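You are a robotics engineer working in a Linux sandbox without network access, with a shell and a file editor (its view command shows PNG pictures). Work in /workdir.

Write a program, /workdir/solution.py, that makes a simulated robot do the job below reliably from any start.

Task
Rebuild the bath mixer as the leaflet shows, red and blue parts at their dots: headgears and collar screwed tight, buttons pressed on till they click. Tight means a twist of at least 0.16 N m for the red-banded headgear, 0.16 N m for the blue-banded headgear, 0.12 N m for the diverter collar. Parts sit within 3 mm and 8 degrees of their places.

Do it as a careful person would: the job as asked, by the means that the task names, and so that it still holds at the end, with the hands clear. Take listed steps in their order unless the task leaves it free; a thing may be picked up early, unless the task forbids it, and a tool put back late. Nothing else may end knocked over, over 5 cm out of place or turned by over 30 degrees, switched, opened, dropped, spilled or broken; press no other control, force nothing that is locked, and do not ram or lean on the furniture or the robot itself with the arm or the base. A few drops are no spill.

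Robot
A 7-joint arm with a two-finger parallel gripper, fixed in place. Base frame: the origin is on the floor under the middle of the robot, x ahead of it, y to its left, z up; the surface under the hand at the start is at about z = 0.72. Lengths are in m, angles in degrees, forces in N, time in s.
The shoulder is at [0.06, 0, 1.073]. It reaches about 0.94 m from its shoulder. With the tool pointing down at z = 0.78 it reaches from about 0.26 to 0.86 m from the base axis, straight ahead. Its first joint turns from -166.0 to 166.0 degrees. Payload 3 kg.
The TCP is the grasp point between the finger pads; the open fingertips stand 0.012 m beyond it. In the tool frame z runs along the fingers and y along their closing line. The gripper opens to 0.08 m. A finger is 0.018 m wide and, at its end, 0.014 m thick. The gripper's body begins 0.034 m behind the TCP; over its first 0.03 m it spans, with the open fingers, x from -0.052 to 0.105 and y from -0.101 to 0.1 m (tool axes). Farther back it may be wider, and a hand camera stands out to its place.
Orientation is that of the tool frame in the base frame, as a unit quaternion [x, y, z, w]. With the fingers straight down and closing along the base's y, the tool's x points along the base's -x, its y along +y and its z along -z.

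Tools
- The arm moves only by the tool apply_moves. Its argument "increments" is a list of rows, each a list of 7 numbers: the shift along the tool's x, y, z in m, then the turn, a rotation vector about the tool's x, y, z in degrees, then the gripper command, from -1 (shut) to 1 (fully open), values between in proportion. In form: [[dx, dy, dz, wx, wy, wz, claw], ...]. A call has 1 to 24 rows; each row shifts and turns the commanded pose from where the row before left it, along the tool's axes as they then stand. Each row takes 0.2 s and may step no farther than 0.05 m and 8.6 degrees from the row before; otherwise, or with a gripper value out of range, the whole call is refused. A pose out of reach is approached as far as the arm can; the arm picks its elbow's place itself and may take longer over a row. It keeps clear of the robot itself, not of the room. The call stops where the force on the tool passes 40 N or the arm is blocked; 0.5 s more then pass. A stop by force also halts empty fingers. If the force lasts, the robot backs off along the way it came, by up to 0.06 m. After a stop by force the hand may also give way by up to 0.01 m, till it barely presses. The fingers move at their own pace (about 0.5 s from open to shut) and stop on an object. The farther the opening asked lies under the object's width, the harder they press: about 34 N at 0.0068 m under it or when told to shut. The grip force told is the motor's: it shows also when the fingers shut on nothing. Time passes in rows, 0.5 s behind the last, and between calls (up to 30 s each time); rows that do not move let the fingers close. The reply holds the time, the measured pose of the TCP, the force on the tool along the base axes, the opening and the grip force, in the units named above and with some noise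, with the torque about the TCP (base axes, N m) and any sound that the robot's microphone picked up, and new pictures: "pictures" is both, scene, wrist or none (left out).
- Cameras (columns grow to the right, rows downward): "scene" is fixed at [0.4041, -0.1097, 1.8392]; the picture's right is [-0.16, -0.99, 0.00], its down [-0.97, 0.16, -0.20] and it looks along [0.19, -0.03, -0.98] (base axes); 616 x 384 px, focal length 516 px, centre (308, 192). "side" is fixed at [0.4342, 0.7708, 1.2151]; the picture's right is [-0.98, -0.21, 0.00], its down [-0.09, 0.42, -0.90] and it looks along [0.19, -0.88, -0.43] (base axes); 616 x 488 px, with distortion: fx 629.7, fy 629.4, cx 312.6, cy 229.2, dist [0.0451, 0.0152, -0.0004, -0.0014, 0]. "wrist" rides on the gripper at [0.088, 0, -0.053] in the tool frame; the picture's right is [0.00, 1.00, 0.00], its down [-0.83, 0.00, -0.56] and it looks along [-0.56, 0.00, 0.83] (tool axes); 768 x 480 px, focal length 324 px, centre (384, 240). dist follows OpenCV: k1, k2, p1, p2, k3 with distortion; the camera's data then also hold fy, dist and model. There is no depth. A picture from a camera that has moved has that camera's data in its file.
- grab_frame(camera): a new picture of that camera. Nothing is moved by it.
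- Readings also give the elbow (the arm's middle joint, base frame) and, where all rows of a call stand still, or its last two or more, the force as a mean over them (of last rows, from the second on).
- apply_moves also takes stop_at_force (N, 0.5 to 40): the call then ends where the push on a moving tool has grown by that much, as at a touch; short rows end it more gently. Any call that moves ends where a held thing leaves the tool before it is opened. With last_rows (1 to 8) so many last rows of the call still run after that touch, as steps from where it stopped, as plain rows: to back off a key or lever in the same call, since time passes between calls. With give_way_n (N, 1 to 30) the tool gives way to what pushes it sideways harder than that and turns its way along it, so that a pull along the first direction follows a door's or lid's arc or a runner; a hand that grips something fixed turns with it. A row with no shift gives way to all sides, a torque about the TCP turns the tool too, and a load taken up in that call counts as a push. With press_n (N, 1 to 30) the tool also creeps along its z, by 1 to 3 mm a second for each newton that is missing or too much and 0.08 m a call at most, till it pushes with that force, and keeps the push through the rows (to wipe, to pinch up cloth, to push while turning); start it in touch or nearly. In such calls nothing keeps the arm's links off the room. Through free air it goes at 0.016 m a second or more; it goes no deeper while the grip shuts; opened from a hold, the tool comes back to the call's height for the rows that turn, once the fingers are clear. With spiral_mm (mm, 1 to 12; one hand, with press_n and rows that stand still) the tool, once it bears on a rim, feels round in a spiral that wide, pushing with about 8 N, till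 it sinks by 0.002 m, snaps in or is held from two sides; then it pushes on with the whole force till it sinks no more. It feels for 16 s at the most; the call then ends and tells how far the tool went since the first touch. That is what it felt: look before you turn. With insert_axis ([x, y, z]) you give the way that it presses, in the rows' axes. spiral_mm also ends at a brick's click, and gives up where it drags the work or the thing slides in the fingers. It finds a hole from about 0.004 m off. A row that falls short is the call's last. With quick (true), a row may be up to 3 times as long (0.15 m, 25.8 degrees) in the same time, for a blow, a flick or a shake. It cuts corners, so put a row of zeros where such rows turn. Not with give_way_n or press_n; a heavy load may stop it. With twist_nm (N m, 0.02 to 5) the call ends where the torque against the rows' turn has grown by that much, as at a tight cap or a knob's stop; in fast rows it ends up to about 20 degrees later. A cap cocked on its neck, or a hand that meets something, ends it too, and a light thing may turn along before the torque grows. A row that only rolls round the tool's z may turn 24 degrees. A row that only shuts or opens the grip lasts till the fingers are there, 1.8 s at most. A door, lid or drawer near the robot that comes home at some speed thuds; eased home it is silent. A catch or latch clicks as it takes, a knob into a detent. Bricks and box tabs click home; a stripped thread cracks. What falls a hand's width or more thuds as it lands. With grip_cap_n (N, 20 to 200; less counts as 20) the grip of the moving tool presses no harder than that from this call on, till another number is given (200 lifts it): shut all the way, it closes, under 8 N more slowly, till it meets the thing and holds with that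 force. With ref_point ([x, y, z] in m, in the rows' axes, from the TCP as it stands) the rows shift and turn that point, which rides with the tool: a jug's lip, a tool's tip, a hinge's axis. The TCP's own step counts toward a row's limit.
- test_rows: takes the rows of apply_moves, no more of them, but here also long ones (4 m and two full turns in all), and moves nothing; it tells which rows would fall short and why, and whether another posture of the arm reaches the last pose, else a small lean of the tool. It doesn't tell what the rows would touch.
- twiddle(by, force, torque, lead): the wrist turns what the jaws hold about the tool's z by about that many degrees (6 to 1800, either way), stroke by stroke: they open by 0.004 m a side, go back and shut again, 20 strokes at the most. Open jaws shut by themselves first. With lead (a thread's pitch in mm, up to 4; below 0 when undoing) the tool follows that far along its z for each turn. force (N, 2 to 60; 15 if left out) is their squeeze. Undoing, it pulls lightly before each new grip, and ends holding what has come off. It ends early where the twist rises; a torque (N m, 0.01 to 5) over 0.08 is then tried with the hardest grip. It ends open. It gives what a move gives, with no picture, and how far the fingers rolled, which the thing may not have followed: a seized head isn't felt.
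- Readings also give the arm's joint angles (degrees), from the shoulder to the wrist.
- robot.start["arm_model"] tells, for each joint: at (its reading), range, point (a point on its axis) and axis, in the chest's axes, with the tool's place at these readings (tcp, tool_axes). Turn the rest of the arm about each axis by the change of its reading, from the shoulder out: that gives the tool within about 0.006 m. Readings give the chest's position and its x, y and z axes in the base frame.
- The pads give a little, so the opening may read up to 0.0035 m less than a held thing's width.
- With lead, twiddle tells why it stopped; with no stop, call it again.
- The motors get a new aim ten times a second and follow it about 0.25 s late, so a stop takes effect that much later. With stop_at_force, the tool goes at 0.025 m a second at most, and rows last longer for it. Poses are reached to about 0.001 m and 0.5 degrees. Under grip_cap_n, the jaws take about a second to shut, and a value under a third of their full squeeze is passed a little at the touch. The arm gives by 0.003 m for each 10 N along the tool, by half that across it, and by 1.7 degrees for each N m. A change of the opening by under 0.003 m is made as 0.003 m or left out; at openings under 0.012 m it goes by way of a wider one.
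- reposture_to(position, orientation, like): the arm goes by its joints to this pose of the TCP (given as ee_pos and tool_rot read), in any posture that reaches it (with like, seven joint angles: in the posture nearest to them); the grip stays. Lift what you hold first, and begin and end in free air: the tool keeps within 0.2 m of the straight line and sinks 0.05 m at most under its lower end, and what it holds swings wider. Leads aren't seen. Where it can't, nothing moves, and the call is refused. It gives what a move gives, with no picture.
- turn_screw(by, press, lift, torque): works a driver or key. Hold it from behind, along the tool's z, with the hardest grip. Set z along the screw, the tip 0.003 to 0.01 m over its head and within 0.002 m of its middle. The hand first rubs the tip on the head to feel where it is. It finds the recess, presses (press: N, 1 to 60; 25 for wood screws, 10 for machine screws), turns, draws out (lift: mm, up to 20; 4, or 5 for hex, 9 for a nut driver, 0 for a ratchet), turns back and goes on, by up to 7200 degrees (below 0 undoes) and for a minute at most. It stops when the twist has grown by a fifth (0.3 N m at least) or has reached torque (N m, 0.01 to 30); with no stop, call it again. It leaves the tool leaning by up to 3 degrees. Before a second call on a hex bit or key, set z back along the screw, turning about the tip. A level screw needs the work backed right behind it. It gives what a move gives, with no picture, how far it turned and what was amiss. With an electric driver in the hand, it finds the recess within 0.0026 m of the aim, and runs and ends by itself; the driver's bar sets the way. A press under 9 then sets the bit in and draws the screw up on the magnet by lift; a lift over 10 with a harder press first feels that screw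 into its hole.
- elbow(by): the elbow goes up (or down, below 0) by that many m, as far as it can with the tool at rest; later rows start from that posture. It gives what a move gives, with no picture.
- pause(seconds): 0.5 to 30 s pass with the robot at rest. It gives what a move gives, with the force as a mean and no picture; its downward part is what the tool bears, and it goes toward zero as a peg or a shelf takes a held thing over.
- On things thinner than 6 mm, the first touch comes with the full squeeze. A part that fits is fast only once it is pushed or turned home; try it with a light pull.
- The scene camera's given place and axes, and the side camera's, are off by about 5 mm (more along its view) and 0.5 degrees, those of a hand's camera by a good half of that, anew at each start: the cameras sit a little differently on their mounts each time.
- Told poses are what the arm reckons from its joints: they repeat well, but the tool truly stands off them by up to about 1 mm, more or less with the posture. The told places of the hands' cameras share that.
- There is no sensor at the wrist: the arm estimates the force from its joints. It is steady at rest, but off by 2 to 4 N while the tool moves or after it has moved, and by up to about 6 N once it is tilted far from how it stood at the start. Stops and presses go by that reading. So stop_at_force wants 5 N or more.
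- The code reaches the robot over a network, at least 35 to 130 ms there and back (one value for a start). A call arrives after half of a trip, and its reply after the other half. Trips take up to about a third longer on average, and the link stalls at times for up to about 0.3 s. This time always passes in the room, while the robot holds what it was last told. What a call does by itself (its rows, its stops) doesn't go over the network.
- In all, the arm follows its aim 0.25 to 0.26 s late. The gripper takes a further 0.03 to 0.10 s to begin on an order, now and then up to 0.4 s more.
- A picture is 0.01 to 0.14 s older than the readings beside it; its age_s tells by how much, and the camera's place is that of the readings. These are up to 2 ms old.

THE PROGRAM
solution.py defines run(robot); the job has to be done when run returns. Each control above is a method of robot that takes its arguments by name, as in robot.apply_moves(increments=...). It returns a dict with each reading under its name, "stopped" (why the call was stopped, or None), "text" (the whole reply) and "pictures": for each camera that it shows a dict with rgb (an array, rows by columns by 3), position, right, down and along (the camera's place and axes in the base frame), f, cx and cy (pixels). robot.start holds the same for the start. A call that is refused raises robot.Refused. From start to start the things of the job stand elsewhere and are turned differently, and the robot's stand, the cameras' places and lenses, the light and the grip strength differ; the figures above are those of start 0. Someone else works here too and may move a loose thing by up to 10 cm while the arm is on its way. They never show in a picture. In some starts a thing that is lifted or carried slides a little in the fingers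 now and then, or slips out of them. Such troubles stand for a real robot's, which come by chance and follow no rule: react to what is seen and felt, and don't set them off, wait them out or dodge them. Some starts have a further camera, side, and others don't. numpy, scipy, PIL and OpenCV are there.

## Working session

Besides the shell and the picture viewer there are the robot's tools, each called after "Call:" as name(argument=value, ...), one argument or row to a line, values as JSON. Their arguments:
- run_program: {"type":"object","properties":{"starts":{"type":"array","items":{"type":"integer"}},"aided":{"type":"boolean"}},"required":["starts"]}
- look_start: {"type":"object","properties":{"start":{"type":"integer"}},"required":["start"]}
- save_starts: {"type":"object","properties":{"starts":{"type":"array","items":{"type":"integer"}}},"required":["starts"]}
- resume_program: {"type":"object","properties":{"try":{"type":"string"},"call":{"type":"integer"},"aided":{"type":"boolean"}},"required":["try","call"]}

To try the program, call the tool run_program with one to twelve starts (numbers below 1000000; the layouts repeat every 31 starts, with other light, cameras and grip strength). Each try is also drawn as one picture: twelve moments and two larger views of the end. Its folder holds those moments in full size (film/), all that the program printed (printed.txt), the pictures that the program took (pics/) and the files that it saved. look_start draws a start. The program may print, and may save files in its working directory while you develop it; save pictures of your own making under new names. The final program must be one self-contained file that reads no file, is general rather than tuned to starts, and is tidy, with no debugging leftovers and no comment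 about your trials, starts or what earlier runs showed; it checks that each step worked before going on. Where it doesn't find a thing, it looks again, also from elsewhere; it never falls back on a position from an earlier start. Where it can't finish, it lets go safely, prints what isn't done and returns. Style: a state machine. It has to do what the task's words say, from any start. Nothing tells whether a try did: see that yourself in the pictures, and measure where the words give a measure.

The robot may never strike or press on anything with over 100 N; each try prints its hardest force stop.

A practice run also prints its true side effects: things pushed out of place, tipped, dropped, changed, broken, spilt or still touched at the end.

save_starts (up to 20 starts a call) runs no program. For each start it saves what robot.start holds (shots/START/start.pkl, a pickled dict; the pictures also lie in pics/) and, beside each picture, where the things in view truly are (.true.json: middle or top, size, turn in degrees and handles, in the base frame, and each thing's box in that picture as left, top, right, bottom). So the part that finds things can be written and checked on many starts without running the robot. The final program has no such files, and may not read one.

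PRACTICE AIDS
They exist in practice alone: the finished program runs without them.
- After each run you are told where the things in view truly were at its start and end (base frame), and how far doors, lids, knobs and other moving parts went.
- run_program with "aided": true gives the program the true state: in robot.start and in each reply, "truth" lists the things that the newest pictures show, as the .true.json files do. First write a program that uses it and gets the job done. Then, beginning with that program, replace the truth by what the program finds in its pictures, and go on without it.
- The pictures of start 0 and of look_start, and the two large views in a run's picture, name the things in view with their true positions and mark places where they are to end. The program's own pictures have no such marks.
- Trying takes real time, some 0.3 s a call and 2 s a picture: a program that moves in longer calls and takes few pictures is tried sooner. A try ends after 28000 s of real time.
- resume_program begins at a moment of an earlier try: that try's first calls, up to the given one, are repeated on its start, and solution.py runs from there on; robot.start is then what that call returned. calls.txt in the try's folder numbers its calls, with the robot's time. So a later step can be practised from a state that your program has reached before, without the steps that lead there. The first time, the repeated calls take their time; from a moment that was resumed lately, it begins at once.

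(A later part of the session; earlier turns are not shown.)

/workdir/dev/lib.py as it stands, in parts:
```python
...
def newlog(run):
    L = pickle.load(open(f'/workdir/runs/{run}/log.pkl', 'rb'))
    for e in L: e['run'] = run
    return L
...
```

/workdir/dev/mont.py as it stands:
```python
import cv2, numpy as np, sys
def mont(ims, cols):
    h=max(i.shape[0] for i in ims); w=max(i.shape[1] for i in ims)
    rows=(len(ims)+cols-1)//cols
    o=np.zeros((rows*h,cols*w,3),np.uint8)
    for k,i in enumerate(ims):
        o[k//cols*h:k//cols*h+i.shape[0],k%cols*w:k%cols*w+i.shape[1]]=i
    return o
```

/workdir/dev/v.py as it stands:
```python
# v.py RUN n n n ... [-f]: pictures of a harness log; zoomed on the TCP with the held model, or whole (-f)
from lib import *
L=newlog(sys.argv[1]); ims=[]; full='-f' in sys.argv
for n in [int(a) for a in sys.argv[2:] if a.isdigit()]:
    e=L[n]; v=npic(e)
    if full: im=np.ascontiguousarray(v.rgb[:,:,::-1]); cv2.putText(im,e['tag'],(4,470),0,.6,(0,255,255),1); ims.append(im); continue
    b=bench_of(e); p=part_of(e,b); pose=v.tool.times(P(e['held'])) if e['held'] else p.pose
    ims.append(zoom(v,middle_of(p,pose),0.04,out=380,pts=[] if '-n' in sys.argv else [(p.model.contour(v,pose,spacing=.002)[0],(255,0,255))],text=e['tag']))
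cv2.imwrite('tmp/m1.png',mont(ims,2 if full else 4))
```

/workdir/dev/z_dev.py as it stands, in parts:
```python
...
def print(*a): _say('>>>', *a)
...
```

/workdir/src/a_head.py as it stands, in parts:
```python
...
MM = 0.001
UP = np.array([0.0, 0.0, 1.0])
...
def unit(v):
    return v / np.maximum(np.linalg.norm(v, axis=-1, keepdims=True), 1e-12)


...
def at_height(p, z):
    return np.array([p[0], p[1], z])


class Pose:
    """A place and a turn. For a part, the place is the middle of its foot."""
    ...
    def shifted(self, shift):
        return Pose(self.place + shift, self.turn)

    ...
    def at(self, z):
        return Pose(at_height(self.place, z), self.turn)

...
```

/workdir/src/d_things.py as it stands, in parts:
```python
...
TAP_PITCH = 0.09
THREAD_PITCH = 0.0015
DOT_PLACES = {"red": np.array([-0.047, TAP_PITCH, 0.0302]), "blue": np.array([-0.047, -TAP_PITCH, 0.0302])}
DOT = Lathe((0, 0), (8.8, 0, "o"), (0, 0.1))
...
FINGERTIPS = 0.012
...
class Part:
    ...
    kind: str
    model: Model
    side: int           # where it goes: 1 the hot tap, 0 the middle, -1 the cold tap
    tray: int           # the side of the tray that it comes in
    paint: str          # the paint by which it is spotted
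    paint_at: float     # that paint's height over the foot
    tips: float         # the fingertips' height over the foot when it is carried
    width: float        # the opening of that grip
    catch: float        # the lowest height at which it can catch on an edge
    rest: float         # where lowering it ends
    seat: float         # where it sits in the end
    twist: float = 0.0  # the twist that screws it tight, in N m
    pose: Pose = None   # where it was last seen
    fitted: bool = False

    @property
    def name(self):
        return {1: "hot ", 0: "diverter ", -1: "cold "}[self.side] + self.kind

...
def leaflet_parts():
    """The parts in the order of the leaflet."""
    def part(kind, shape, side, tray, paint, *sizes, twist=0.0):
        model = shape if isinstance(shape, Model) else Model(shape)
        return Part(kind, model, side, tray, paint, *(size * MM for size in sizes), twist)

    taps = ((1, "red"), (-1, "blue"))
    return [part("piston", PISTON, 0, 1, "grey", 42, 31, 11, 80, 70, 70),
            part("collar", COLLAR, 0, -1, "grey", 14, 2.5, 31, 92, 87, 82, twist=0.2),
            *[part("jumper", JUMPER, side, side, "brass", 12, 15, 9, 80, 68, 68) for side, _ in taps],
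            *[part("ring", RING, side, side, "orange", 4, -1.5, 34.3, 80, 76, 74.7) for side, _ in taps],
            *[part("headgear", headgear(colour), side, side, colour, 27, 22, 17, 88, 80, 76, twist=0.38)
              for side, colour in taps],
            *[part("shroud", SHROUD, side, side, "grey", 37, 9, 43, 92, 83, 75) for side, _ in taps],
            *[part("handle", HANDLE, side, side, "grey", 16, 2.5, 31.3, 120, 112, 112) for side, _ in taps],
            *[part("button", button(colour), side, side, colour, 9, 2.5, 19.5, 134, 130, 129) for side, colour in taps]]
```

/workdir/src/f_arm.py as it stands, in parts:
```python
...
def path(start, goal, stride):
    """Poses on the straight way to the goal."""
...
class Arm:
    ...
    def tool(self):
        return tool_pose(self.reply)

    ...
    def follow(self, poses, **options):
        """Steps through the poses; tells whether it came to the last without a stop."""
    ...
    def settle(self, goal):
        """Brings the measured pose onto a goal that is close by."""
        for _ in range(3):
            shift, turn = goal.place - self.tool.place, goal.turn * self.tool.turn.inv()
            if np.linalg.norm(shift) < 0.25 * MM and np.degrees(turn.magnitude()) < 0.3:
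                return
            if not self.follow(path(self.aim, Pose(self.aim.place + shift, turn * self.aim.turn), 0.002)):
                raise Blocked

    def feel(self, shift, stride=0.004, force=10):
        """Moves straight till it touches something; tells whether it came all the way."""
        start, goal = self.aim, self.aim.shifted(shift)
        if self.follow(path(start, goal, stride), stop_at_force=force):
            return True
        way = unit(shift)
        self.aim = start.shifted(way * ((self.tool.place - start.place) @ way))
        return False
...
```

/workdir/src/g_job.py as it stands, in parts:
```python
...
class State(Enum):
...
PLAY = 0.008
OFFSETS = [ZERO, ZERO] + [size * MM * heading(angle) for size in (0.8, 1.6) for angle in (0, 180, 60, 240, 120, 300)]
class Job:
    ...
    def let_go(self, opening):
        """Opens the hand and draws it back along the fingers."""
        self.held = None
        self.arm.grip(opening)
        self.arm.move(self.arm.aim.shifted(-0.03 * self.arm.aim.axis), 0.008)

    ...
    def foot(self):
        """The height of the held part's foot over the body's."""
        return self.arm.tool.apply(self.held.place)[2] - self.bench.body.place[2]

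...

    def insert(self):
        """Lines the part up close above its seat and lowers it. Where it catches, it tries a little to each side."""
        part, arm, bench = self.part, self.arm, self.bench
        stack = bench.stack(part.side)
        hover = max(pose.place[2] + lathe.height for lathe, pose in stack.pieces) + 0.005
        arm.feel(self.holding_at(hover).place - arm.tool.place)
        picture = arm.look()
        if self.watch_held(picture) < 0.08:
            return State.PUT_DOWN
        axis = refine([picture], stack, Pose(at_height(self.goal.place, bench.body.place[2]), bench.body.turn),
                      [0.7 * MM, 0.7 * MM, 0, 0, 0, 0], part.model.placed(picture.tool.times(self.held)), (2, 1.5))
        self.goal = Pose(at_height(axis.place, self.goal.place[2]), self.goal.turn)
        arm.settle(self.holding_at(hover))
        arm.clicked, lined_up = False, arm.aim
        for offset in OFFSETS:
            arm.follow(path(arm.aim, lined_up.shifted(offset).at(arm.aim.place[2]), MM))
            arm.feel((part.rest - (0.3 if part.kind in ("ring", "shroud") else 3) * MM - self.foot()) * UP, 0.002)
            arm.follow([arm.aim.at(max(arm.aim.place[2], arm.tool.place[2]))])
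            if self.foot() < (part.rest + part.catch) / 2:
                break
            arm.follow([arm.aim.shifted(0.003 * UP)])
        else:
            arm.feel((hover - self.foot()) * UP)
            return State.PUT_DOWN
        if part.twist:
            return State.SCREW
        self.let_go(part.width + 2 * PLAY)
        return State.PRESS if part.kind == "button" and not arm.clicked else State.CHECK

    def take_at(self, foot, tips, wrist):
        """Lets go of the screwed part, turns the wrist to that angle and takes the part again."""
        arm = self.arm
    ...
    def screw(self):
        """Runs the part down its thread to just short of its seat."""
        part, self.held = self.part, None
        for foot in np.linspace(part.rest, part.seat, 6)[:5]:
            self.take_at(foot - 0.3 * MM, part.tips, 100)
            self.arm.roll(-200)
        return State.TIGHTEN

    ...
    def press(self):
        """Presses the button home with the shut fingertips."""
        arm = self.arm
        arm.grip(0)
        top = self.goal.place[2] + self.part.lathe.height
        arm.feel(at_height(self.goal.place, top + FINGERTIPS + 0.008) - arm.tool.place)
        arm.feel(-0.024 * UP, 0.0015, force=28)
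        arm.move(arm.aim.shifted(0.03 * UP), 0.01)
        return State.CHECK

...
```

```bash
cd /workdir && head -50 runs/019_start22/trace.txt; echo ------; head -50 runs/019_start3/trace.txt; echo -----;  head -30 runs/019_start4/trace.txt
```

```text
FIND_BODY  t 0.0
MEASURE_BODY  t 8.0
    body [639.7 -48.8 719.5] -0.3 mount [-0.2 -0.2 -5.6 -4.8 -2.6 -2.2]
NEXT_PART  t 32.1
SURVEY diverter piston t 32.1
MEASURE diverter piston t 37.8
    pin #13 0.76 moved [ 1.5 -0.2 -0.6] z 3.4 lean 0.0 yaw 0.0 err [ 0.5 -0.2 -0.6] tilt 0 yaw -90.0
PICK diverter piston t 46.3
    tool wrist 4 room 24.5
    gripped [-0.4  0.  43.1] w 11.2 g 32.3
CARRY diverter piston t 59.0
    tool wrist 5 room 10.0
    held #16 0.52 [-0.4  0.  43.1] lean 0.2 w 11.2 err [ 0.9 -0.7  0.2] tilt 1 yaw -110.0
    goal-seat [0.  0.1 0. ] F [-0.4, 1.3, -0.8]
INSERT diverter piston t 63.4
    held #17 0.53 [-0.4  0.  43.1] lean 0.2 w 11.2 err [ 0.9 -0.6 -0.1] tilt 1 yaw -110.0
    stop in row 9: the force on the tool ch  F [0.0, 0.7, 0.6] T 0.18 wrist 5 w 11.2 z 0.848 foot 85.4
    stop in row 7: the force on the tool ch  F [-0.6, 0.7, -0.7] T 0.07 wrist 5 w 11.2 z 0.8439 foot 81.3
    stop in row 6: the force on the tool ch  F [-1.7, 1.2, -0.4] T -0.04 wrist 5 w 11.2 z 0.8439 foot 81.3
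    stop in row 7: the force on the tool ch  F [-1.3, 0.8, -2.8] T 0.06 wrist 5 w 11.2 z 0.8419 foot 79.3
    stop in row 7: the force on the tool ch  F [1.8, 0.0, -3.8] T -0.03 wrist 5 w 10.9 z 0.8429 foot 80.3
    stop in row 6: the force on the tool ch  F [-0.9, 1.5, -0.9] T 0.05 wrist 5 w 11.2 z 0.8432 foot 80.6
    stop in row 7: the force on the tool ch  F [0.2, -0.5, -0.7] T 0.11 wrist 5 w 11.2 z 0.842 foot 79.4
    stop in row 6: the force on the tool ch  F [-0.9, 0.6, -1.3] T -0.05 wrist 5 w 11.2 z 0.8437 foot 81.1
    stop in row 6: the force on the tool ch  F [-0.5, 0.5, -1.8] T 0.17 wrist 5 w 11.2 z 0.8445 foot 81.9
    stop in row 6: the force on the tool ch  F [1.0, 1.1, -0.3] T 0.06 wrist 5 w 11.2 z 0.8433 foot 80.7
    stop in row 5: the force on the tool ch  F [-0.3, 0.1, -0.8] T 0.05 wrist 5 w 11.2 z 0.8446 foot 82.0
    stop in row 6: the force on the tool ch  F [0.7, 3.4, -1.0] T 0.07 wrist 5 w 11.2 z 0.8449 foot 82.3
    stop in row 6: the force on the tool ch  F [-1.7, -0.5, 0.0] T 0.09 wrist 5 w 11.2 z 0.8445 foot 81.9
    stop in row 5: the force on the tool ch  F [0.4, 2.1, -1.5] T 0.04 wrist 5 w 11.2 z 0.8464 foot 83.8
    goal-seat [ 0.5 -0.1  0. ] F [-1.2, 0.1, -2.5]
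PUT_DOWN diverter piston t 129.8
GIVE_UP diverter piston t 129.8
PARK diverter piston t 132.5
>>> Not done: diverter piston, diverter collar, hot jumper, cold jumper, hot ring, cold ring, hot headgear, cold headgear, hot shroud, cold shroud, hot handle, cold handle, hot button, cold button.
settle rms [0.4 0.  0.3] | >>> Not done: diverter piston, diverter collar, hot jumper, cold jumper, hot ring, cold ring, hot headgear, cold headgear, hot shroud, cold shroud, hot handle, cold handle, hot button, cold button.
------
FIND_BODY  t 0.0
MEASURE_BODY  t 2.9
    body [644.3 -27.7 720. ] -0.2 mount [-0.5 -0.2  2.8  2.1 -4.7  5.5]
NEXT_PART  t 25.2
SURVEY diverter piston t 25.2
MEASURE diverter piston t 31.0
    pin #12 0.76 moved [ 1.   0.1 -0. ] z 4.0 lean 0.0 yaw 0.0 err [-0.5 -0.4 -0. ] tilt 0 yaw -90.0
PICK diverter piston t 39.7
    tool wrist 4 room 24.8
    gripped [ 0.4  0.  43.3] w 11.1 g 27.9
CARRY diverter piston t 52.7
    tool wrist 3 room 10.2
    held #15 0.41 [ 0.4  0.  43.3] lean 0.5 w 11.1 err [-1.   0.4 -0. ] tilt 1 yaw -110.0
    goal-seat [-0.1 -0.1 -0. ] F [1.7, -0.2, 1.1]
INSERT diverter piston t 56.8
    held #16 0.30 [ 0.4  0.  43.3] lean 0.5 w 11.1 err [-0.9  0.5  0.1] tilt 1 yaw -110.0
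    stop in row 15: the force on the tool c  F [0.7, -0.2, -2.5] T 0.01 wrist 3 w 11.1 z 0.8371 foot 73.8
    goal-seat [ 0.  -0.3 -0. ] F [0.0, -0.5, 0.6]
CHECK diverter piston t 69.3
    pin #18 0.69 moved [ 0.8 -0.1  3.9] z 73.9 lean 0.0 yaw 0.0 err [ 0.1 -0.8 -0.1] tilt 1 yaw -110.0
PICK diverter piston t 76.1
    tool wrist 3 room 13.2
    gripped [ 0.3  0.  43.8] w 11.1 g 28.0
CARRY diverter piston t 88.4
    tool wrist 2 room 10.7
    held #21 0.27 [ 0.3  0.  43.8] lean 0.5 w 11.1 err [-0.6  0.6 -0.6] tilt 1 yaw -110.0
    goal-seat [ 0.2 -0.2 -0. ] F [0.6, 0.3, 0.4]
INSERT diverter piston t 90.8
    held #22 0.45 [ 0.3  0.  43.8] lean 0.5 w 11.1 err [-0.9  0.4 -0.4] tilt 1 yaw -110.0
    stop in row 11: the force on the tool c  F [0.4, 0.1, 0.7] T 0.14 wrist 2 w 11.1 z 0.8445 foot 80.7
    stop in row 6: the force on the tool ch  F [1.6, 0.2, -0.1] T 0.22 wrist 3 w 11.1 z 0.8448 foot 81.0
    stop in row 6: the force on the tool ch  F [2.7, 0.8, -1.7] T 0.22 wrist 2 w 11.1 z 0.8446 foot 80.8
    stop in row 6: the force on the tool ch  F [1.3, 0.5, 0.4] T -0.05 wrist 2 w 11.2 z 0.8445 foot 80.7
    stop in row 7: the force on the tool ch  F [2.2, 0.3, -2.1] T 0.22 wrist 2 w 11.2 z 0.8439 foot 80.1
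    stop in row 6: the force on the tool ch  F [0.5, 2.5, -1.6] T 0.15 wrist 3 w 11.2 z 0.8451 foot 81.3
    stop in row 6: the force on the tool ch  F [-0.4, 0.0, -0.3] T 0.06 wrist 2 w 11.2 z 0.8444 foot 80.6
    stop in row 6: the force on the tool ch  F [1.9, 0.7, -0.4] T -0.04 wrist 2 w 11.2 z 0.8447 foot 80.9
    stop in row 7: the force on the tool ch  F [1.4, 0.7, 0.8] T 0.04 wrist 2 w 11.2 z 0.8442 foot 80.4
    stop in row 6: the force on the tool ch  F [1.7, 1.3, 1.1] T -0.03 wrist 2 w 11.2 z 0.8439 foot 80.1
    stop in row 6: the force on the tool ch  F [2.5, 0.5, -0.5] T 0.15 wrist 2 w 11.2 z 0.8441 foot 80.3
    stop in row 6: the force on the tool ch  F [1.5, 3.3, -0.9] T -0.02 wrist 3 w 11.2 z 0.8446 foot 80.8
    stop in row 8: the force on the tool ch  F [2.2, 1.0, -1.4] T 0.16 wrist 2 w 11.2 z 0.8415 foot 77.7
    stop in row 5: the force on the tool ch  F [1.2, 2.4, -0.2] T -0.01 wrist 3 w 11.2 z 0.8442 foot 80.4
    goal-seat [ 0.1 -0.1 -0. ] F [2.0, 0.3, -0.5]
PUT_DOWN diverter piston t 158.2
GIVE_UP diverter piston t 158.2
PARK diverter piston t 160.9
>>> Not done: diverter piston, diverter collar, hot jumper, cold jumper, hot ring, cold ring, hot headgear, cold headgear, hot shroud, cold shroud, hot handle, cold handle, hot button, cold button.
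settle rms [0.6 0.6 0.3] | >>> Not done: diverter piston, diverter collar, hot jumper, cold jumper, hot ring, cold ring, hot headgear, cold headgear, hot shroud, cold shroud, hot handle, cold handle, hot button, cold button.
-----
FIND_BODY  t 0.0
MEASURE_BODY  t 12.5
    body [448.1 526.3 720.1] 44.2 mount [-1.6 -2.  -1.7  2.8 -0.5 -1.6]
NEXT_PART  t 35.1
SURVEY diverter piston t 35.1
MEASURE diverter piston t 41.1
PULL_TRAY diverter piston t 41.1
    tool wrist 55 room 14.0
SURVEY diverter piston t 61.3
MEASURE diverter piston t 67.4
    pin #15 0.78 moved [ 0.6  0.7 -0. ] z 4.0 lean 0.0 yaw 0.0 err [-0.9 -0.3 -0. ] tilt 0 yaw -45.0
PICK diverter piston t 75.9
    tool wrist -3 room 19.4
    gripped [ 0.   0.  42.3] w 10.9 g 31.9
CARRY diverter piston t 89.6
    tool wrist 1 room 9.3
    held #18 0.48 [ 0.   0.  42.3] lean 0.3 w 10.9 err [-1.2  0.1  0.7] tilt 1 yaw -60.0
    goal-seat [0.5 0.1 0. ] F [-0.6, 0.8, 0.5]
INSERT diverter piston t 94.0
    held #19 0.46 [ 0.   0.  42.3] lean 0.3 w 10.9 err [-1.4  0.6 -0.1] tilt 1 yaw -60.0
    goal-seat [0.3 0.2 0. ] F [-0.5, 0.1, -0.2]
CHECK diverter piston t 104.1
    pin #21 0.61 moved [0.9 1.5 0.6] z 70.6 lean 0.0 yaw 0.0 err [-0.1  1.  -0.4] tilt 3 yaw -62.0
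>>> The diverter piston is fitted.
NEXT_PART diverter piston t 111.2
SURVEY diverter collar t 111.2
MEASURE diverter collar t 116.2
    pin #24 0.65 moved [ 0.3  0.3 -0.7] z 3.3 lean 0.0 yaw 0.0 err [-0.2  0.8 -0.7] tilt 0 yaw -45.0
PICK diverter collar t 123.1
    tool wrist -6 room 6.2
```

```bash
cd /workdir && cp solution.py tmp/solution_dev_backup.py && cat > solution.py <<'EOF'
import numpy as np
def run(robot):
    r = robot.start
    print(r['ee_pos'], r['wrist_force'], r['width'])
    for i in range(34):
        r = robot.apply_moves(increments=[[0,0,0.001,0,0,0,-1],[0]*6+[-1],[0]*6+[-1]])
        print(i, round((r['ee_pos'][2]-0.0431-0.7203)*1000,1), r['wrist_force'], r['stopped'], r.get('heard'))
        if r['wrist_force'][2] > 30 or r['stopped']: break
EOF
```

```text
(no output)
```

Call:
resume_program(
  try="019_start13",
  call=47,
  aided=true,
)

```text
start 13: the program ran to its end; ended at 114 s after 34 calls; force stops 0; side effects: bm plunger is still touched; picture: runs/020_start13/film.png
truly, at the start (base frame, m): bath mixer body middle [0.504, 0.478, 0.766], turned -41.0 degrees; tap jumper middle [0.219, 0.672, 0.737], turned -45.0 degrees; fibre sealing ring middle [0.304, 0.587, 0.734], turned -45.0 degrees; bell shroud middle [0.343, 0.655, 0.742], turned -77.0 degrees; crosshead handle middle [0.311, 0.761, 0.732], turned 0.0 degrees; tap jumper middle [0.629, 0.261, 0.737], turned -45.0 degrees; fibre sealing ring middle [0.714, 0.177, 0.734], turned -45.0 degrees; bell shroud middle [0.764, 0.226, 0.742], turned -45.0 degrees; crosshead handle middle [0.721, 0.351, 0.732], turned 0.0 degrees; diverter piston middle [0.409, 0.674, 0.747], turned -45.0 degrees; red-banded headgear middle [0.262, 0.714, 0.754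], turned -45.0 degrees; red tap button middle [0.371, 0.708, 0.73], turned 22.0 degrees; blue-banded headgear middle [0.672, 0.304, 0.754], turned -45.0 degrees; blue tap button middle [0.781, 0.312, 0.73], turned 143.0 degrees; diverter collar middle [0.819, 0.264, 0.731], turned -45.0 degrees
truly, at the end (base frame, m): bath mixer body middle [0.504, 0.478, 0.766], turned -41.0 degrees; tap jumper middle [0.219, 0.672, 0.737], turned -45.0 degrees; fibre sealing ring middle [0.304, 0.587, 0.734], turned -45.0 degrees; bell shroud middle [0.343, 0.655, 0.742], turned -77.0 degrees; crosshead handle middle [0.311, 0.761, 0.732], turned 0.0 degrees; tap jumper middle [0.629, 0.261, 0.737], turned -45.0 degrees; fibre sealing ring middle [0.714, 0.177, 0.734], turned -45.0 degrees; bell shroud middle [0.764, 0.226, 0.742], turned -45.0 degrees; crosshead handle middle [0.721, 0.351, 0.732], turned 0.0 degrees; diverter piston middle [0.524, 0.502, 0.813], turned -55.0 degrees; red-banded headgear middle [0.262, 0.714, 0.754], turned -45.0 degrees; red tap button middle [0.371, 0.708, 0.73], turned 22.0 degrees; blue-banded headgear middle [0.672, 0.304, 0.754], turned -45.0 degrees; blue tap button middle [0.781, 0.312, 0.73], turned 143.0 degrees; diverter collar middle [0.819, 0.264, 0.731], turned -45.0 degrees; hot tap tray middle [0.31, 0.677, 0.728], turned -45.0 degrees
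[0.5242, 0.5017, 0.8598] [0.6, -0.5, -2.5] 0.0112
0 95.3 [0.3, -0.4, -2.3] None None
1 94.3 [0.0, -0.9, -2.2] None None
2 93.7 [0.0, -0.5, -2.9] None None
3 92.4 [0.6, 0.2, -2.2] None None
4 91.5 [0.8, 0.5, -2.0] None None
5 90.4 [0.5, 0.5, -2.1] None None
6 89.4 [0.2, -0.1, -2.2] None None
7 89.4 [-0.1, -0.2, 0.6] None None
8 89.3 [-0.8, -0.9, 2.5] None None
9 88.8 [-0.6, -0.6, 3.6] None None
10 88.0 [-0.8, -0.7, 3.6] None None
11 87.0 [-0.3, -0.3, 3.9] None None
12 85.9 [0.0, -0.4, 4.2] None None
13 85.9 [1.2, 0.7, 4.6] None None
14 85.9 [0.8, 0.3, 6.4] None None
15 85.9 [0.1, -0.3, 8.3] None None
16 85.9 [-0.2, -0.9, 10.1] None None
17 85.2 [-0.2, -0.8, 10.6] None None
18 84.1 [-0.5, -1.0, 10.4] None None
19 83.1 [-0.1, -1.2, 10.4] None None
20 82.7 [-0.9, -1.9, 11.9] None None
21 82.4 [-1.2, -2.3, 13.0] None None
22 81.1 [-1.6, -2.6, 12.6] None None
23 81.0 [-1.9, -3.1, 13.0] None None
24 79.9 [-1.8, -2.8, 12.3] None None
25 78.9 [-2.0, -3.4, 12.5] None None
26 77.9 [-2.2, -3.8, 12.9] None None
27 77.0 [-1.6, -2.2, 12.1] None None
28 75.9 [-1.2, -2.5, 12.4] None None
29 75.0 [-1.2, -2.4, 12.6] None None
30 74.2 [-0.9, -2.5, 13.0] None None
31 72.7 [-0.2, -2.0, 12.5] None None
32 71.6 [0.2, -1.9, 12.8] None None
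33 70.4 [0.3, -1.4, 12.3] None None
```

```bash
cd /workdir && for r in 018_start0 019_start4 019_start17 019_start28 019_start5 019_start9; do echo == $r; awk '/^INSERT/{p=1} /^(CHECK|SCREW|PUT_DOWN|PRESS)/{if(p)print; p=0} p' runs/$r/trace.txt | grep -v "held #" | grep -v goal-seat | cut -c1-130 | awk '/^INSERT/{printf "\n%s %s %s:", $1,$2,$3; n=0; next} /stop/{n++; if(n<4) {printf " [%s w%s z%s foot%s]", $0~/snap/?"snap":"", $(NF-4), $(NF-2), $NF}}'; echo; done
```

```text
== 018_start0

INSERT diverter piston:
INSERT diverter collar:
INSERT hot jumper:
INSERT cold jumper:
INSERT hot ring: [ w-0.09 z0.8097 foot79.6]
INSERT cold ring:
INSERT hot headgear: [ w-0.01 z0.8333 foot80.4]
INSERT cold headgear:
INSERT hot shroud: [ w-0.15 z0.8413 foot100.3]
INSERT cold shroud:
INSERT hot handle:
INSERT cold handle: [ w0.12 z0.8668 foot133.7] [ w0.03 z0.8662 foot133.1] [ w0.02 z0.8673 foot134.2]
INSERT hot button:
INSERT cold button:
== 019_start4

INSERT diverter piston:
INSERT diverter collar:
INSERT hot jumper:
INSERT cold jumper:
INSERT hot ring:
INSERT cold ring: [ w33.9 z0.8078 foot76.7]
INSERT hot headgear: [ w17.2 z0.8336 foot80.4]
INSERT cold headgear:
INSERT hot shroud:
INSERT cold shroud:
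INSERT hot handle:
INSERT cold handle:
INSERT hot button:
INSERT cold button: [snap w38 z35.9 foot0.8623]
== 019_start17

INSERT diverter piston:
INSERT diverter collar:
INSERT hot jumper:
INSERT cold jumper: [ w9.0 z0.8148 foot67.9]
INSERT hot ring:
INSERT cold ring:
INSERT hot headgear: [ w17.1 z0.835 foot80.3]
INSERT cold headgear:
INSERT hot shroud:
INSERT cold shroud:
INSERT hot handle:
INSERT cold handle:
INSERT hot button:
INSERT cold button:
== 019_start28

INSERT diverter piston:
INSERT diverter collar:
INSERT hot jumper:
INSERT cold jumper:
INSERT hot ring:
INSERT cold ring: [ w34.1 z0.8075 foot76.4]
INSERT hot headgear: [ w17.1 z0.8345 foot81.0]
INSERT cold headgear: [ w17.1 z0.8346 foot80.9]
INSERT hot shroud:
INSERT cold shroud:
INSERT hot handle:
INSERT cold handle:
INSERT hot button: [snap w32 z35.7 foot0.8643]
INSERT cold button: [snap w-31 z35.7 foot0.8642]
== 019_start5

INSERT diverter piston:
INSERT diverter collar:
INSERT hot jumper:
INSERT cold jumper:
INSERT hot ring:
== 019_start9

INSERT diverter piston:
INSERT diverter collar:
INSERT hot jumper: [ w9.0 z0.815 foot67.9]
INSERT cold jumper:
INSERT hot ring: [ w33.5 z0.808 foot78.6]
```

```bash
cd /workdir && grep -n -A14 "PICK cold ring" runs/019_start28/trace.txt | cut -c1-170; grep -n -A12 "PICK hot ring" runs/019_start5/trace.txt | cut -c1-170; grep -n -A12 "PICK hot ring" runs/019_start9/trace.txt | cut -c1-170
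```

```text
110:PICK cold ring t 420.2
111-    tool wrist 6 room 12.7
112-    gripped [ 0.5  0.  10.9] w 34.4 g 35.6
113-CARRY cold ring t 433.2
114-    tool wrist -51 room 3.5
115-    held #66 0.61 [ 0.5  0.  10.9] lean 0.2 w 34.1 err [ 0.1 -0.5 -0.8] tilt 0 yaw -129.0
116-    goal-seat [ 0.1 -0.1  0. ] F [-1.6, -0.6, -1.0]
117-INSERT cold ring t 439.0
118-    held #67 0.60 [ 0.5  0.  10.9] lean 0.2 w 34.1 err [ 0.9 -0.4 -0.8] tilt 0 yaw -129.0
119-    stop in row 13: the force on the tool p  F [-1.9, -0.8, -0.2] T 0.04 wrist -51 w 34.1 z 0.8075 foot 76.4
120-    goal-seat [0.1 0.2 0. ] F [-1.5, -0.7, -1.4]
121-CHECK cold ring t 451.9
122-    pin #69 0.74 moved [0.5 0.4 0. ] z 74.8 lean 0.0 yaw 0.0 err [ 1.  -0.4  0.1] tilt 0 yaw -129.0
123->>> The cold ring is fitted.
124-NEXT_PART cold ring t 457.7
88:PICK hot ring t 330.2
89-    tool wrist -2 room 14.2
90-    gripped [0.2 0.  9.7] w 34.6 g 21.0
91-CARRY hot ring t 344.3
92-    tool wrist 50 room 3.2
93-    held #53 0.64 [0.2 0.  9.7] lean 0.3 w 34.6 err [-0.1 -1.  -0.2] tilt 0 yaw -11.0
94-    goal-seat [-0.1 -0.   0. ] F [0.3, 0.8, 1.3]
95-INSERT hot ring t 349.2
96-    held #54 0.64 [0.2 0.  9.7] lean 0.3 w 34.6 err [ 0.1 -0.7 -1.2] tilt 0 yaw -11.0
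97-    goal-seat [0.  0.3 0. ] F [-1.0, 1.1, 0.0]
98-PUT_DOWN hot ring t 408.9
99-GIVE_UP hot ring t 408.9
100-PARK hot ring t 411.6
89:PICK hot ring t 335.4
90-    tool wrist -1 room 16.8
91-    gripped [-0.4  0.   9.1] w 33.8 g 38.6
92-CARRY hot ring t 350.4
93-    tool wrist 48 room 3.3
94-    held #52 0.66 [-0.4  0.   9.1] lean 0.4 w 33.8 err [-0.4 -1.1 -0.1] tilt 1 yaw -49.0
95-    goal-seat [-0.4  0.2  0. ] F [0.1, 2.4, 1.1]
96-INSERT hot ring t 355.4
97-    held #53 0.65 [-0.4  0.   9.1] lean 0.4 w 33.8 err [ 0.4 -0.6  0. ] tilt 1 yaw -49.0
98-    stop in row 3: the force on the tool ch  F [-1.4, 1.3, 1.2] T 0.16 wrist 48 w 33.5 z 0.808 foot 78.6
99-    goal-seat [-0.6  0.1  0. ] F [-0.1, 2.1, -1.7]
100-PUT_DOWN hot ring t 420.6
101-GIVE_UP hot ring t 420.6
```

```bash
cd /workdir && grep -n "force" runs/019_start28/printed.txt | head; cat runs/019_start28/printed.txt | head -5; grep -n " 4[345][0-9]\.[0-9] s" runs/019_start28/calls.txt; grep -n " 3[45][0-9]\.[0-9] s" runs/019_start5/calls.txt; ls runs/019_start28 | head -20; cd dev && python3 - <<'EOF'
import os; os.chdir('/workdir')
from lib import *
L=newlog('019_start28')
for n in (66,67,68): print(L[n]['tag'], L[n]['last']['time_s'], L[n]['last']['ee_pos'])
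EOF
```

```text
settle rms [0.5 0.5 0.5] | >>> The mixer is rebuilt. t=1051.8 real=1107 cpu=46 MEASURE_BODY:1 SURVEY:15 MEASURE:15 PICK:15 SCREW:3 TIGHTEN:3 RETURN_TRAYS:1
273:273 430.3 s apply_moves
274:274 431.1 s apply_moves
275:275 433.2 s apply_moves
276:276 435.0 s apply_moves
277:277 437.4 s apply_moves
278:278 438.2 s apply_moves
279:279 439.0 s apply_moves
280:280 441.1 s apply_moves
281:281 441.9 s apply_moves
282:282 442.7 s apply_moves
283:283 443.5 s apply_moves
284:284 444.3 s apply_moves
285:285 445.1 s apply_moves
286:286 448.6 s apply_moves
287:287 449.3 s apply_moves
288:288 450.5 s apply_moves
289:289 451.9 s apply_moves
290:290 453.7 s apply_moves
291:291 454.5 s apply_moves
292:292 456.9 s apply_moves
293:293 457.7 s apply_moves
294:294 459.7 s apply_moves
225:225 340.4 s apply_moves
226:226 341.6 s apply_moves
227:227 342.3 s apply_moves
228:228 344.3 s apply_moves
229:229 345.9 s apply_moves
230:230 347.7 s apply_moves
231:231 348.4 s apply_moves
232:232 349.2 s apply_moves
233:233 351.4 s apply_moves
234:234 352.1 s apply_moves
235:235 352.9 s apply_moves
236:236 353.7 s apply_moves
237:237 354.4 s apply_moves
238:238 355.2 s apply_moves
239:239 358.1 s apply_moves
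240:240 358.8 s apply_moves
241:241 359.6 s apply_moves
calls.txt
film
film.png
log.pkl
pics
printed.txt
solution.py
trace.txtTraceback (most recent call last):
  File "<stdin>", line 2, in <module>
ModuleNotFoundError: No module named 'lib'
```

```bash
cd /workdir && python3 dev/v.py 019_start28 65 66 67 68 -f
```

```text
(no output)
```

View /workdir/tmp/m1.png

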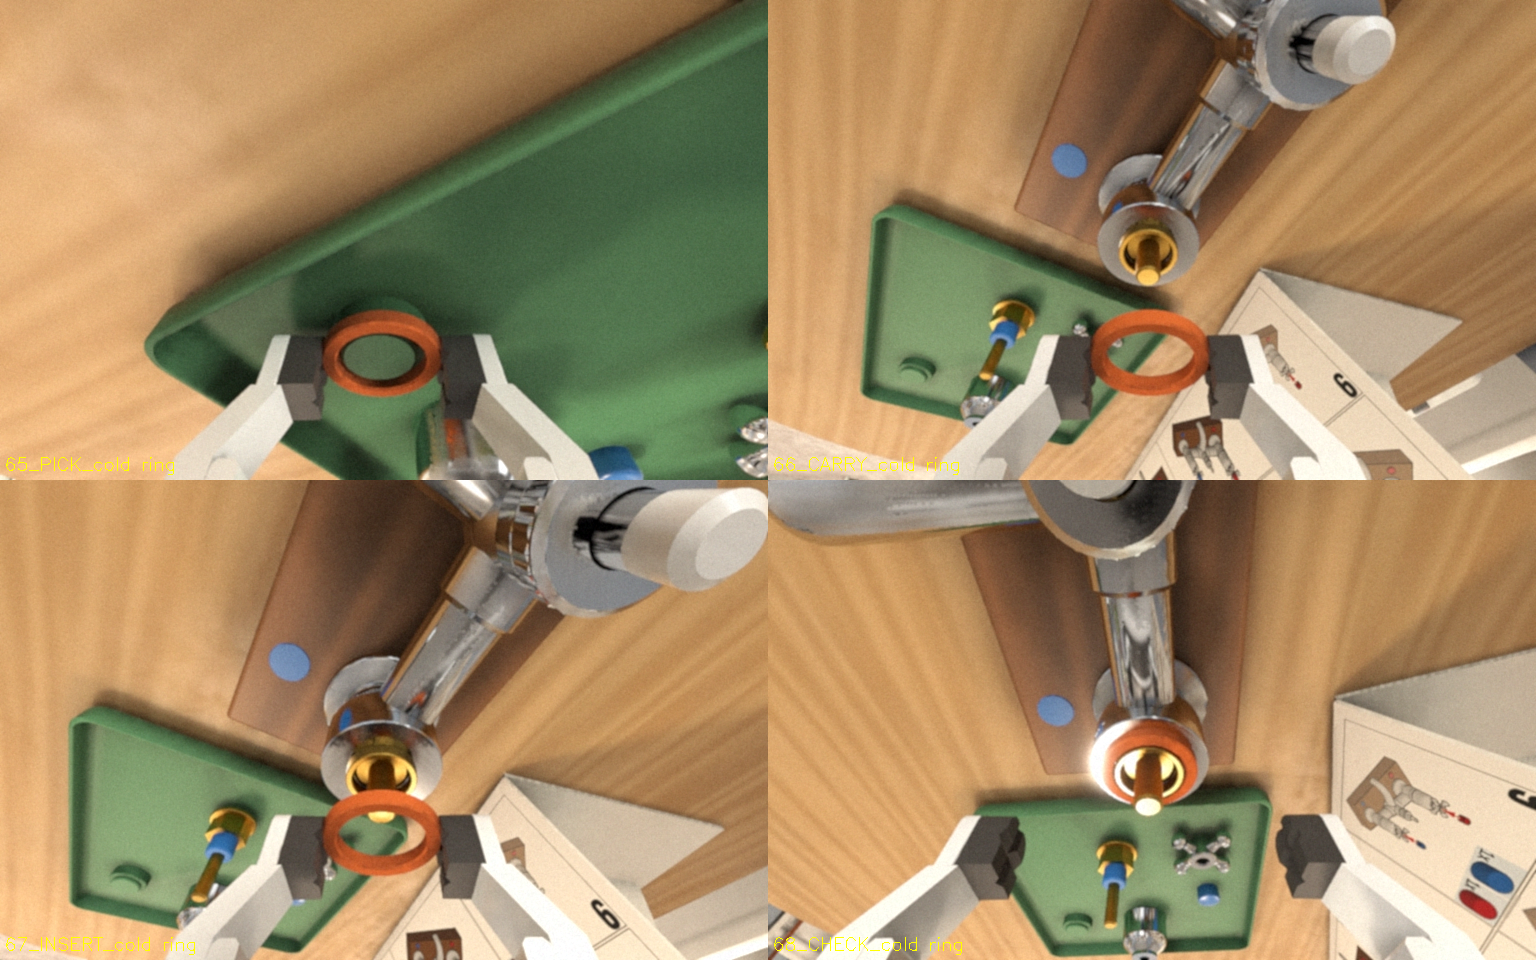

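```bash
cd /workdir && cat > solution.py <<'EOF'
import numpy as np
from scipy.spatial.transform import Rotation as R
np.set_printoptions(suppress=True, precision=1, linewidth=200)
def run(robot):
    r = robot.start
    p0 = np.array(r['ee_pos']); M = R.from_quat(r['tool_rot']).as_matrix(); cmd = np.zeros(3)
    def go(rows, **k):
        nonlocal cmd
        r = robot.apply_moves(increments=[[*x,0,0,0,-1] for x in rows], **k)
        cmd = cmd + np.sum(rows, 0)
        return ((np.array(r['ee_pos']) - p0) @ M - cmd) * 1000
    def show(name, seq): print(name, ' '.join('(%.1f %.1f %.1f)' % tuple(x) for x in seq))
    show('zero', [go([[0,0,0]]) for i in range(4)])
    show('x.3', [go([[0.0003,0,0]]) for i in range(8)])
    show('-x.3', [go([[-0.0003,0,0]]) for i in range(8)])
    show('y.3', [go([[0,0.0003,0]]) for i in range(8)])
    show('-y.3', [go([[0,-0.0003,0]]) for i in range(8)])
    show('up/down5', [go([[0,0,-0.001*s]]*5) for i in range(4) for s in (1,-1)])
    show('up/down5 F', [go([[0,0,-0.001*s]]*5, stop_at_force=12) for i in range(4) for s in (1,-1)])
    show('zero', [go([[0,0,0]]*3) for i in range(4)])
EOF
```

```text
(no output)
```

Call:
resume_program(
  try="019_start3",
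  call=38,
)

```text
start 3: the program ran to its end; ended at 110 s after 56 calls; force stops 0; side effects: bm plunger is still touched; picture: runs/021_start3/film.png
truly, at the start (base frame, m): bath mixer body middle [0.614, -0.027, 0.766], turned -90.0 degrees; tap jumper middle [0.58, 0.32, 0.737], turned -90.0 degrees; fibre sealing ring middle [0.58, 0.2, 0.734], turned -90.0 degrees; bell shroud middle [0.65, 0.2, 0.742], turned -90.0 degrees; crosshead handle middle [0.708, 0.318, 0.732], turned -45.0 degrees; tap jumper middle [0.58, -0.26, 0.737], turned -90.0 degrees; fibre sealing ring middle [0.58, -0.38, 0.734], turned -90.0 degrees; bell shroud middle [0.65, -0.38, 0.742], turned -90.0 degrees; crosshead handle middle [0.708, -0.262, 0.732], turned -45.0 degrees; diverter piston middle [0.716, 0.188, 0.747], turned -90.0 degrees; red-banded headgear middle [0.64, 0.32, 0.754], turned -90.0 degrees; red tap button middle [0.714, 0.248, 0.73], turned -90.0 degrees; blue-banded headgear middle [0.64, -0.26, 0.754], turned -90.0 degrees; blue tap button middle [0.714, -0.332, 0.73], turned -90.0 degrees; diverter collar middle [0.716, -0.392, 0.731], turned -90.0 degrees; hot tap tray middle [0.648, 0.26, 0.728], turned -90.0 degrees
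truly, at the end (base frame, m): bath mixer body middle [0.614, -0.027, 0.766], turned -90.0 degrees; tap jumper middle [0.58, 0.32, 0.737], turned -90.0 degrees; fibre sealing ring middle [0.58, 0.2, 0.734], turned -90.0 degrees; bell shroud middle [0.65, 0.2, 0.742], turned -90.0 degrees; crosshead handle middle [0.708, 0.318, 0.732], turned -45.0 degrees; tap jumper middle [0.58, -0.26, 0.737], turned -90.0 degrees; fibre sealing ring middle [0.58, -0.38, 0.734], turned -90.0 degrees; bell shroud middle [0.65, -0.38, 0.742], turned -90.0 degrees; crosshead handle middle [0.708, -0.262, 0.732], turned -45.0 degrees; diverter piston middle [0.716, 0.188, 0.772], turned -90.0 degrees; red-banded headgear middle [0.64, 0.32, 0.754], turned -90.0 degrees; red tap button middle [0.714, 0.248, 0.73], turned -90.0 degrees; blue-banded headgear middle [0.64, -0.26, 0.754], turned -90.0 degrees; blue tap button middle [0.714, -0.332, 0.73], turned -90.0 degrees; diverter collar middle [0.716, -0.392, 0.731], turned -90.0 degrees; hot tap tray middle [0.648, 0.26, 0.728], turned -90.0 degrees
zero (-0.1 -0.0 0.1) (-0.1 -0.0 0.1) (-0.1 -0.0 0.1) (-0.1 -0.0 0.1)
x.3 (0.8 0.2 0.2) (0.4 0.2 0.1) (0.1 0.2 0.1) (-0.2 0.2 0.1) (0.3 0.7 0.2) (-0.1 0.5 0.2) (-0.4 0.5 0.2) (0.4 0.0 -0.3)
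-x.3 (0.7 0.0 -0.3) (-0.3 0.1 -0.2) (0.1 0.0 -0.1) (0.4 0.0 -0.1) (0.7 0.0 -0.1) (0.0 -0.3 0.1) (0.4 -0.2 0.0) (0.7 -0.2 0.1)
y.3 (0.7 -0.5 0.1) (0.5 0.2 0.1) (0.5 -0.3 0.1) (0.5 -0.6 0.1) (0.4 0.3 0.1) (0.5 -0.2 0.2) (0.5 -0.4 0.1) (0.5 -0.7 0.1)
-y.3 (0.5 -0.4 0.1) (0.5 -0.1 0.1) (0.5 0.2 0.1) (0.5 0.5 0.1) (0.6 -0.2 0.2) (0.6 0.1 0.1) (0.6 0.4 0.2) (0.7 -0.5 -0.6)
up/down5 (0.8 -0.4 0.5) (0.5 -0.2 0.1) (0.7 -0.4 0.4) (0.4 -0.5 0.0) (0.6 -0.3 -0.3) (0.2 -0.3 0.0) (0.7 -0.5 -0.2) (0.2 -0.6 -0.2)
up/down5 F (0.6 -0.3 0.0) (0.1 -0.2 -0.3) (0.6 -0.4 0.2) (0.0 -0.4 -0.5) (0.4 0.0 0.3) (-0.1 -0.3 -0.7) (0.5 -0.4 0.2) (-0.3 -0.6 -0.4)
zero (-0.2 -0.5 -0.4) (-0.2 -0.5 -0.4) (-0.2 -0.5 -0.4) (-0.2 -0.5 -0.4)
```

```bash
cd /workdir && python3 - <<'EOF'
import re
def sub(f, a, b, n=1):
    s=open(f).read(); assert s.count(a)>=1, (f,a); open(f,'w').write(s.replace(a,b) if n==0 else s.replace(a,b,n))
f='src/d_things.py'
sub(f,'THREAD_PITCH = 0.0015\n','THREAD = 0.0044\nFLANGE = 0.075\n')
sub(f,'''    catch: float        # the lowest height at which it can catch on an edge
    rest: float         # where lowering it ends
''','''    entered: float      # under this height it is past every edge that it can catch on
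    depth: float        # where lowering it ends at the latest
''')
sub(f,'42, 31, 11, 80, 70, 70)','42, 31, 11, 89.9, 68, 70)')
sub(f,'14, 2.5, 31, 92, 87, 82,','14, 2.5, 31, 89.5, 84, 82,')
sub(f,'12, 15, 9, 80, 68, 68)','12, 15, 9, 75, 66, 68)')
sub(f,'4, -1.5, 34.3, 80, 76, 74.7)','4, -0.5, 34.3, 78, 74.7, 74.7)')
sub(f,'27, 22, 17, 88, 80, 76,','27, 22, 17, 84, 77.5, 76,')
sub(f,'37, 9, 43, 92, 83, 75)','37, 9, 43, 87.5, 82.7, 75)')
sub(f,'16, 2.5, 31.3, 120, 112, 112)','16, 2.5, 31.3, 118, 109.5, 112)')
sub(f,'9, 2.5, 19.5, 134, 130, 129)','9, 2.5, 19.5, 132, 127, 129)')
f='src/f_arm.py'
sub(f,'''        """Brings the measured pose onto a goal that is close by."""
        for _ in range(3):
            shift, turn = goal.place - self.tool.place, goal.turn * self.tool.turn.inv()
            if np.linalg.norm(shift) < 0.25 * MM and np.degrees(turn.magnitude()) < 0.3:
                return
            if not self.follow(path(self.aim, Pose(self.aim.place + shift, turn * self.aim.turn), 0.002)):
                raise Blocked

    def feel(self, shift, stride=0.004, force=10):
        """Moves straight till it touches something; tells whether it came all the way."""
        start, goal = self.aim, self.aim.shifted(shift)
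        if self.follow(path(start, goal, stride), stop_at_force=force):
            return True
        way = unit(shift)
''','''        """Brings the measured pose onto a goal that is close by. The joints move in steps, so it creeps up by halves."""
        if not self.follow(path(self.aim, goal, 0.002)):
            raise Blocked
        for _ in range(3):
            shift, turn = goal.place - self.tool.place, (goal.turn * self.tool.turn.inv()).as_rotvec()
            if np.abs(shift).max() < 0.45 * MM and np.degrees(np.linalg.norm(turn)) < 0.4:
                return
            self.follow([Pose(self.aim.place + shift / 2, Rotation.from_rotvec(turn / 2) * self.aim.turn)])
            self.aim = goal

    def feel(self, shift, stride=0.004, force=12):
        """Moves straight, and slowly at the end, till it touches something; tells whether it came all the way."""
        start, goal, way = self.aim, self.aim.shifted(shift), unit(shift)
        near = goal.shifted(-way * min(0.003, np.linalg.norm(shift)))
        if self.follow(path(start, near, stride) + path(near, goal, 0.8 * MM), stop_at_force=force):
            return True
''')
f='src/g_job.py'
sub(f,'''        arm.clicked, lined_up = False, arm.aim
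        for offset in OFFSETS:
            arm.follow(path(arm.aim, lined_up.shifted(offset).at(arm.aim.place[2]), MM))
            arm.feel((part.rest - (0.3 if part.kind in ("ring", "shroud") else 3) * MM - self.foot()) * UP, 0.002)
            arm.follow([arm.aim.at(max(arm.aim.place[2], arm.tool.place[2]))])
            if self.foot() < (part.rest + part.catch) / 2:
                break
''','''        arm.clicked, lined_up = False, arm.aim
        depth = max(part.depth, FLANGE + FINGERTIPS - self.held.place[2])
        for offset in OFFSETS:
            arm.follow(path(arm.aim, lined_up.shifted(offset).at(arm.aim.place[2]), MM))
            self.lower(depth)
            if self.foot() < max(part.entered, depth + 1.7 * MM):
                break
''')
sub(f,'''        if part.twist:
            return State.SCREW
        self.let_go(part.width + 2 * PLAY)
        return State.PRESS if part.kind == "button" and not arm.clicked else State.CHECK
''','''        if part.twist:
            return State.SCREW
        if part.kind == "piston" and self.foot() > part.seat + 0.002:
            self.lower(part.seat, force=24)
        self.let_go(part.width + 2 * PLAY)
        return State.PRESS if part.kind in ("piston", "button") and not arm.clicked else State.CHECK
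''')
sub(f,'''    def insert(self):''','''    def lower(self, foot, force=12):
        """Lowers the held part to that height, or till it meets something, and eases off."""
        arm = self.arm
        arm.feel((foot - self.foot()) * UP, 0.002, force)
        arm.follow([arm.aim.at(max(arm.aim.place[2], arm.tool.place[2]))])

    def insert(self):''')
sub(f,'np.linspace(part.rest, part.seat, 6)[:5]:\n            self.take_at(foot - 0.3 * MM, part.tips, 100)','part.seat + THREAD * np.linspace(1, 0.2, 5):\n            self.take_at(foot, part.tips, 100)')
sub(f,'"""Presses the button home with the shut fingertips."""','"""Presses the piston or a button home with the shut fingertips."""')
sub(f,'''        arm.feel(at_height(self.goal.place, top + FINGERTIPS + 0.008) - arm.tool.place)
        arm.feel(-0.024 * UP, 0.0015, force=28)
''','''        arm.feel(at_height(self.goal.place, top + FINGERTIPS + 0.008) - arm.tool.place)
        arm.feel((top + FINGERTIPS - 0.016 - arm.tool.place[2]) * UP, 0.001, force=28)
''')
EOF
grep -n "def settle" -A14 src/f_arm.py; for r in 018_start0 019_start4 019_start17 019_start28; do grep -A1 "CHECK .* handle" runs/$r/trace.txt | grep pin; grep "body \[" runs/$r/trace.txt; done
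```

```text
96:    def settle(self, goal):
97-        """Brings the measured pose onto a goal that is close by. The joints move in steps, so it creeps up by halves."""
98-        if not self.follow(path(self.aim, goal, 0.002)):
99-            raise Blocked
100-        for _ in range(3):
101-            shift, turn = goal.place - self.tool.place, (goal.turn * self.tool.turn.inv()).as_rotvec()
102-            if np.abs(shift).max() < 0.45 * MM and np.degrees(np.linalg.norm(turn)) < 0.4:
103-                return
104-            self.follow([Pose(self.aim.place + shift / 2, Rotation.from_rotvec(turn / 2) * self.aim.turn)])
105-            self.aim = goal
106-
107-    def feel(self, shift, stride=0.004, force=12):
108-        """Moves straight, and slowly at the end, till it touches something; tells whether it came all the way."""
109-        start, goal, way = self.aim, self.aim.shifted(shift), unit(shift)
110-        near = goal.shifted(-way * min(0.003, np.linalg.norm(shift)))
    pin #111 0.51 moved [ 1.2  0.2 -0.1] z 111.5 lean 0.0 yaw -3.4 err [ 0.6  0.3 -0.5] tilt 0 yaw -171.0
    pin #120 0.58 moved [ 0.5 -0.3 -0.3] z 111.3 lean 0.0 yaw -0.3 err [ 1.   0.5 -0.7] tilt 0 yaw -81.0
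    body [695.9 -78.6 719.6] 9.9 mount [ 2.   5.8 -0.7  6.5  1.  -6. ]
    pin #115 0.52 moved [ 0.   0.1 -0.4] z 111.7 lean 0.0 yaw -1.5 err [-0.8 -0.1 -0.3] tilt 0 yaw 46.0
    pin #124 0.53 moved [ 0.5 -0.2 -0.3] z 111.7 lean 0.0 yaw -2.5 err [-0.3  0.8 -0.3] tilt 0 yaw 44.0
    body [448.1 526.3 720.1] 44.2 mount [-1.6 -2.  -1.7  2.8 -0.5 -1.6]
    pin #111 0.54 moved [-0.5  0.2 -0.6] z 111.8 lean 0.0 yaw 2.7 err [-1.   0.1 -0.2] tilt 0 yaw -2.0
    pin #120 0.44 moved [ 0.4 -0.4 -0.1] z 112.3 lean 0.0 yaw 0.7 err [-0.3 -0.1  0.3] tilt 0 yaw -94.0
    body [733.7 -76.4 720.4] -1.5 mount [-0.5  0.3  3.5  3.6  0.5 -4.2]
    pin #114 0.48 moved [ 0.2 -0.2 -0.1] z 112.1 lean 0.0 yaw -1.9 err [ 0.7 -0.3  0.1] tilt 0 yaw 0.0
    pin #123 0.52 moved [ 0.3  0.6 -0.3] z 111.9 lean 0.0 yaw -2.9 err [ 0.7 -0.8 -0.1] tilt 0 yaw -91.0
    body [683.8 -18.9 720.1] -0.9 mount [ 1.6  0.6  2.3  0.  -6.8  6.8]
```

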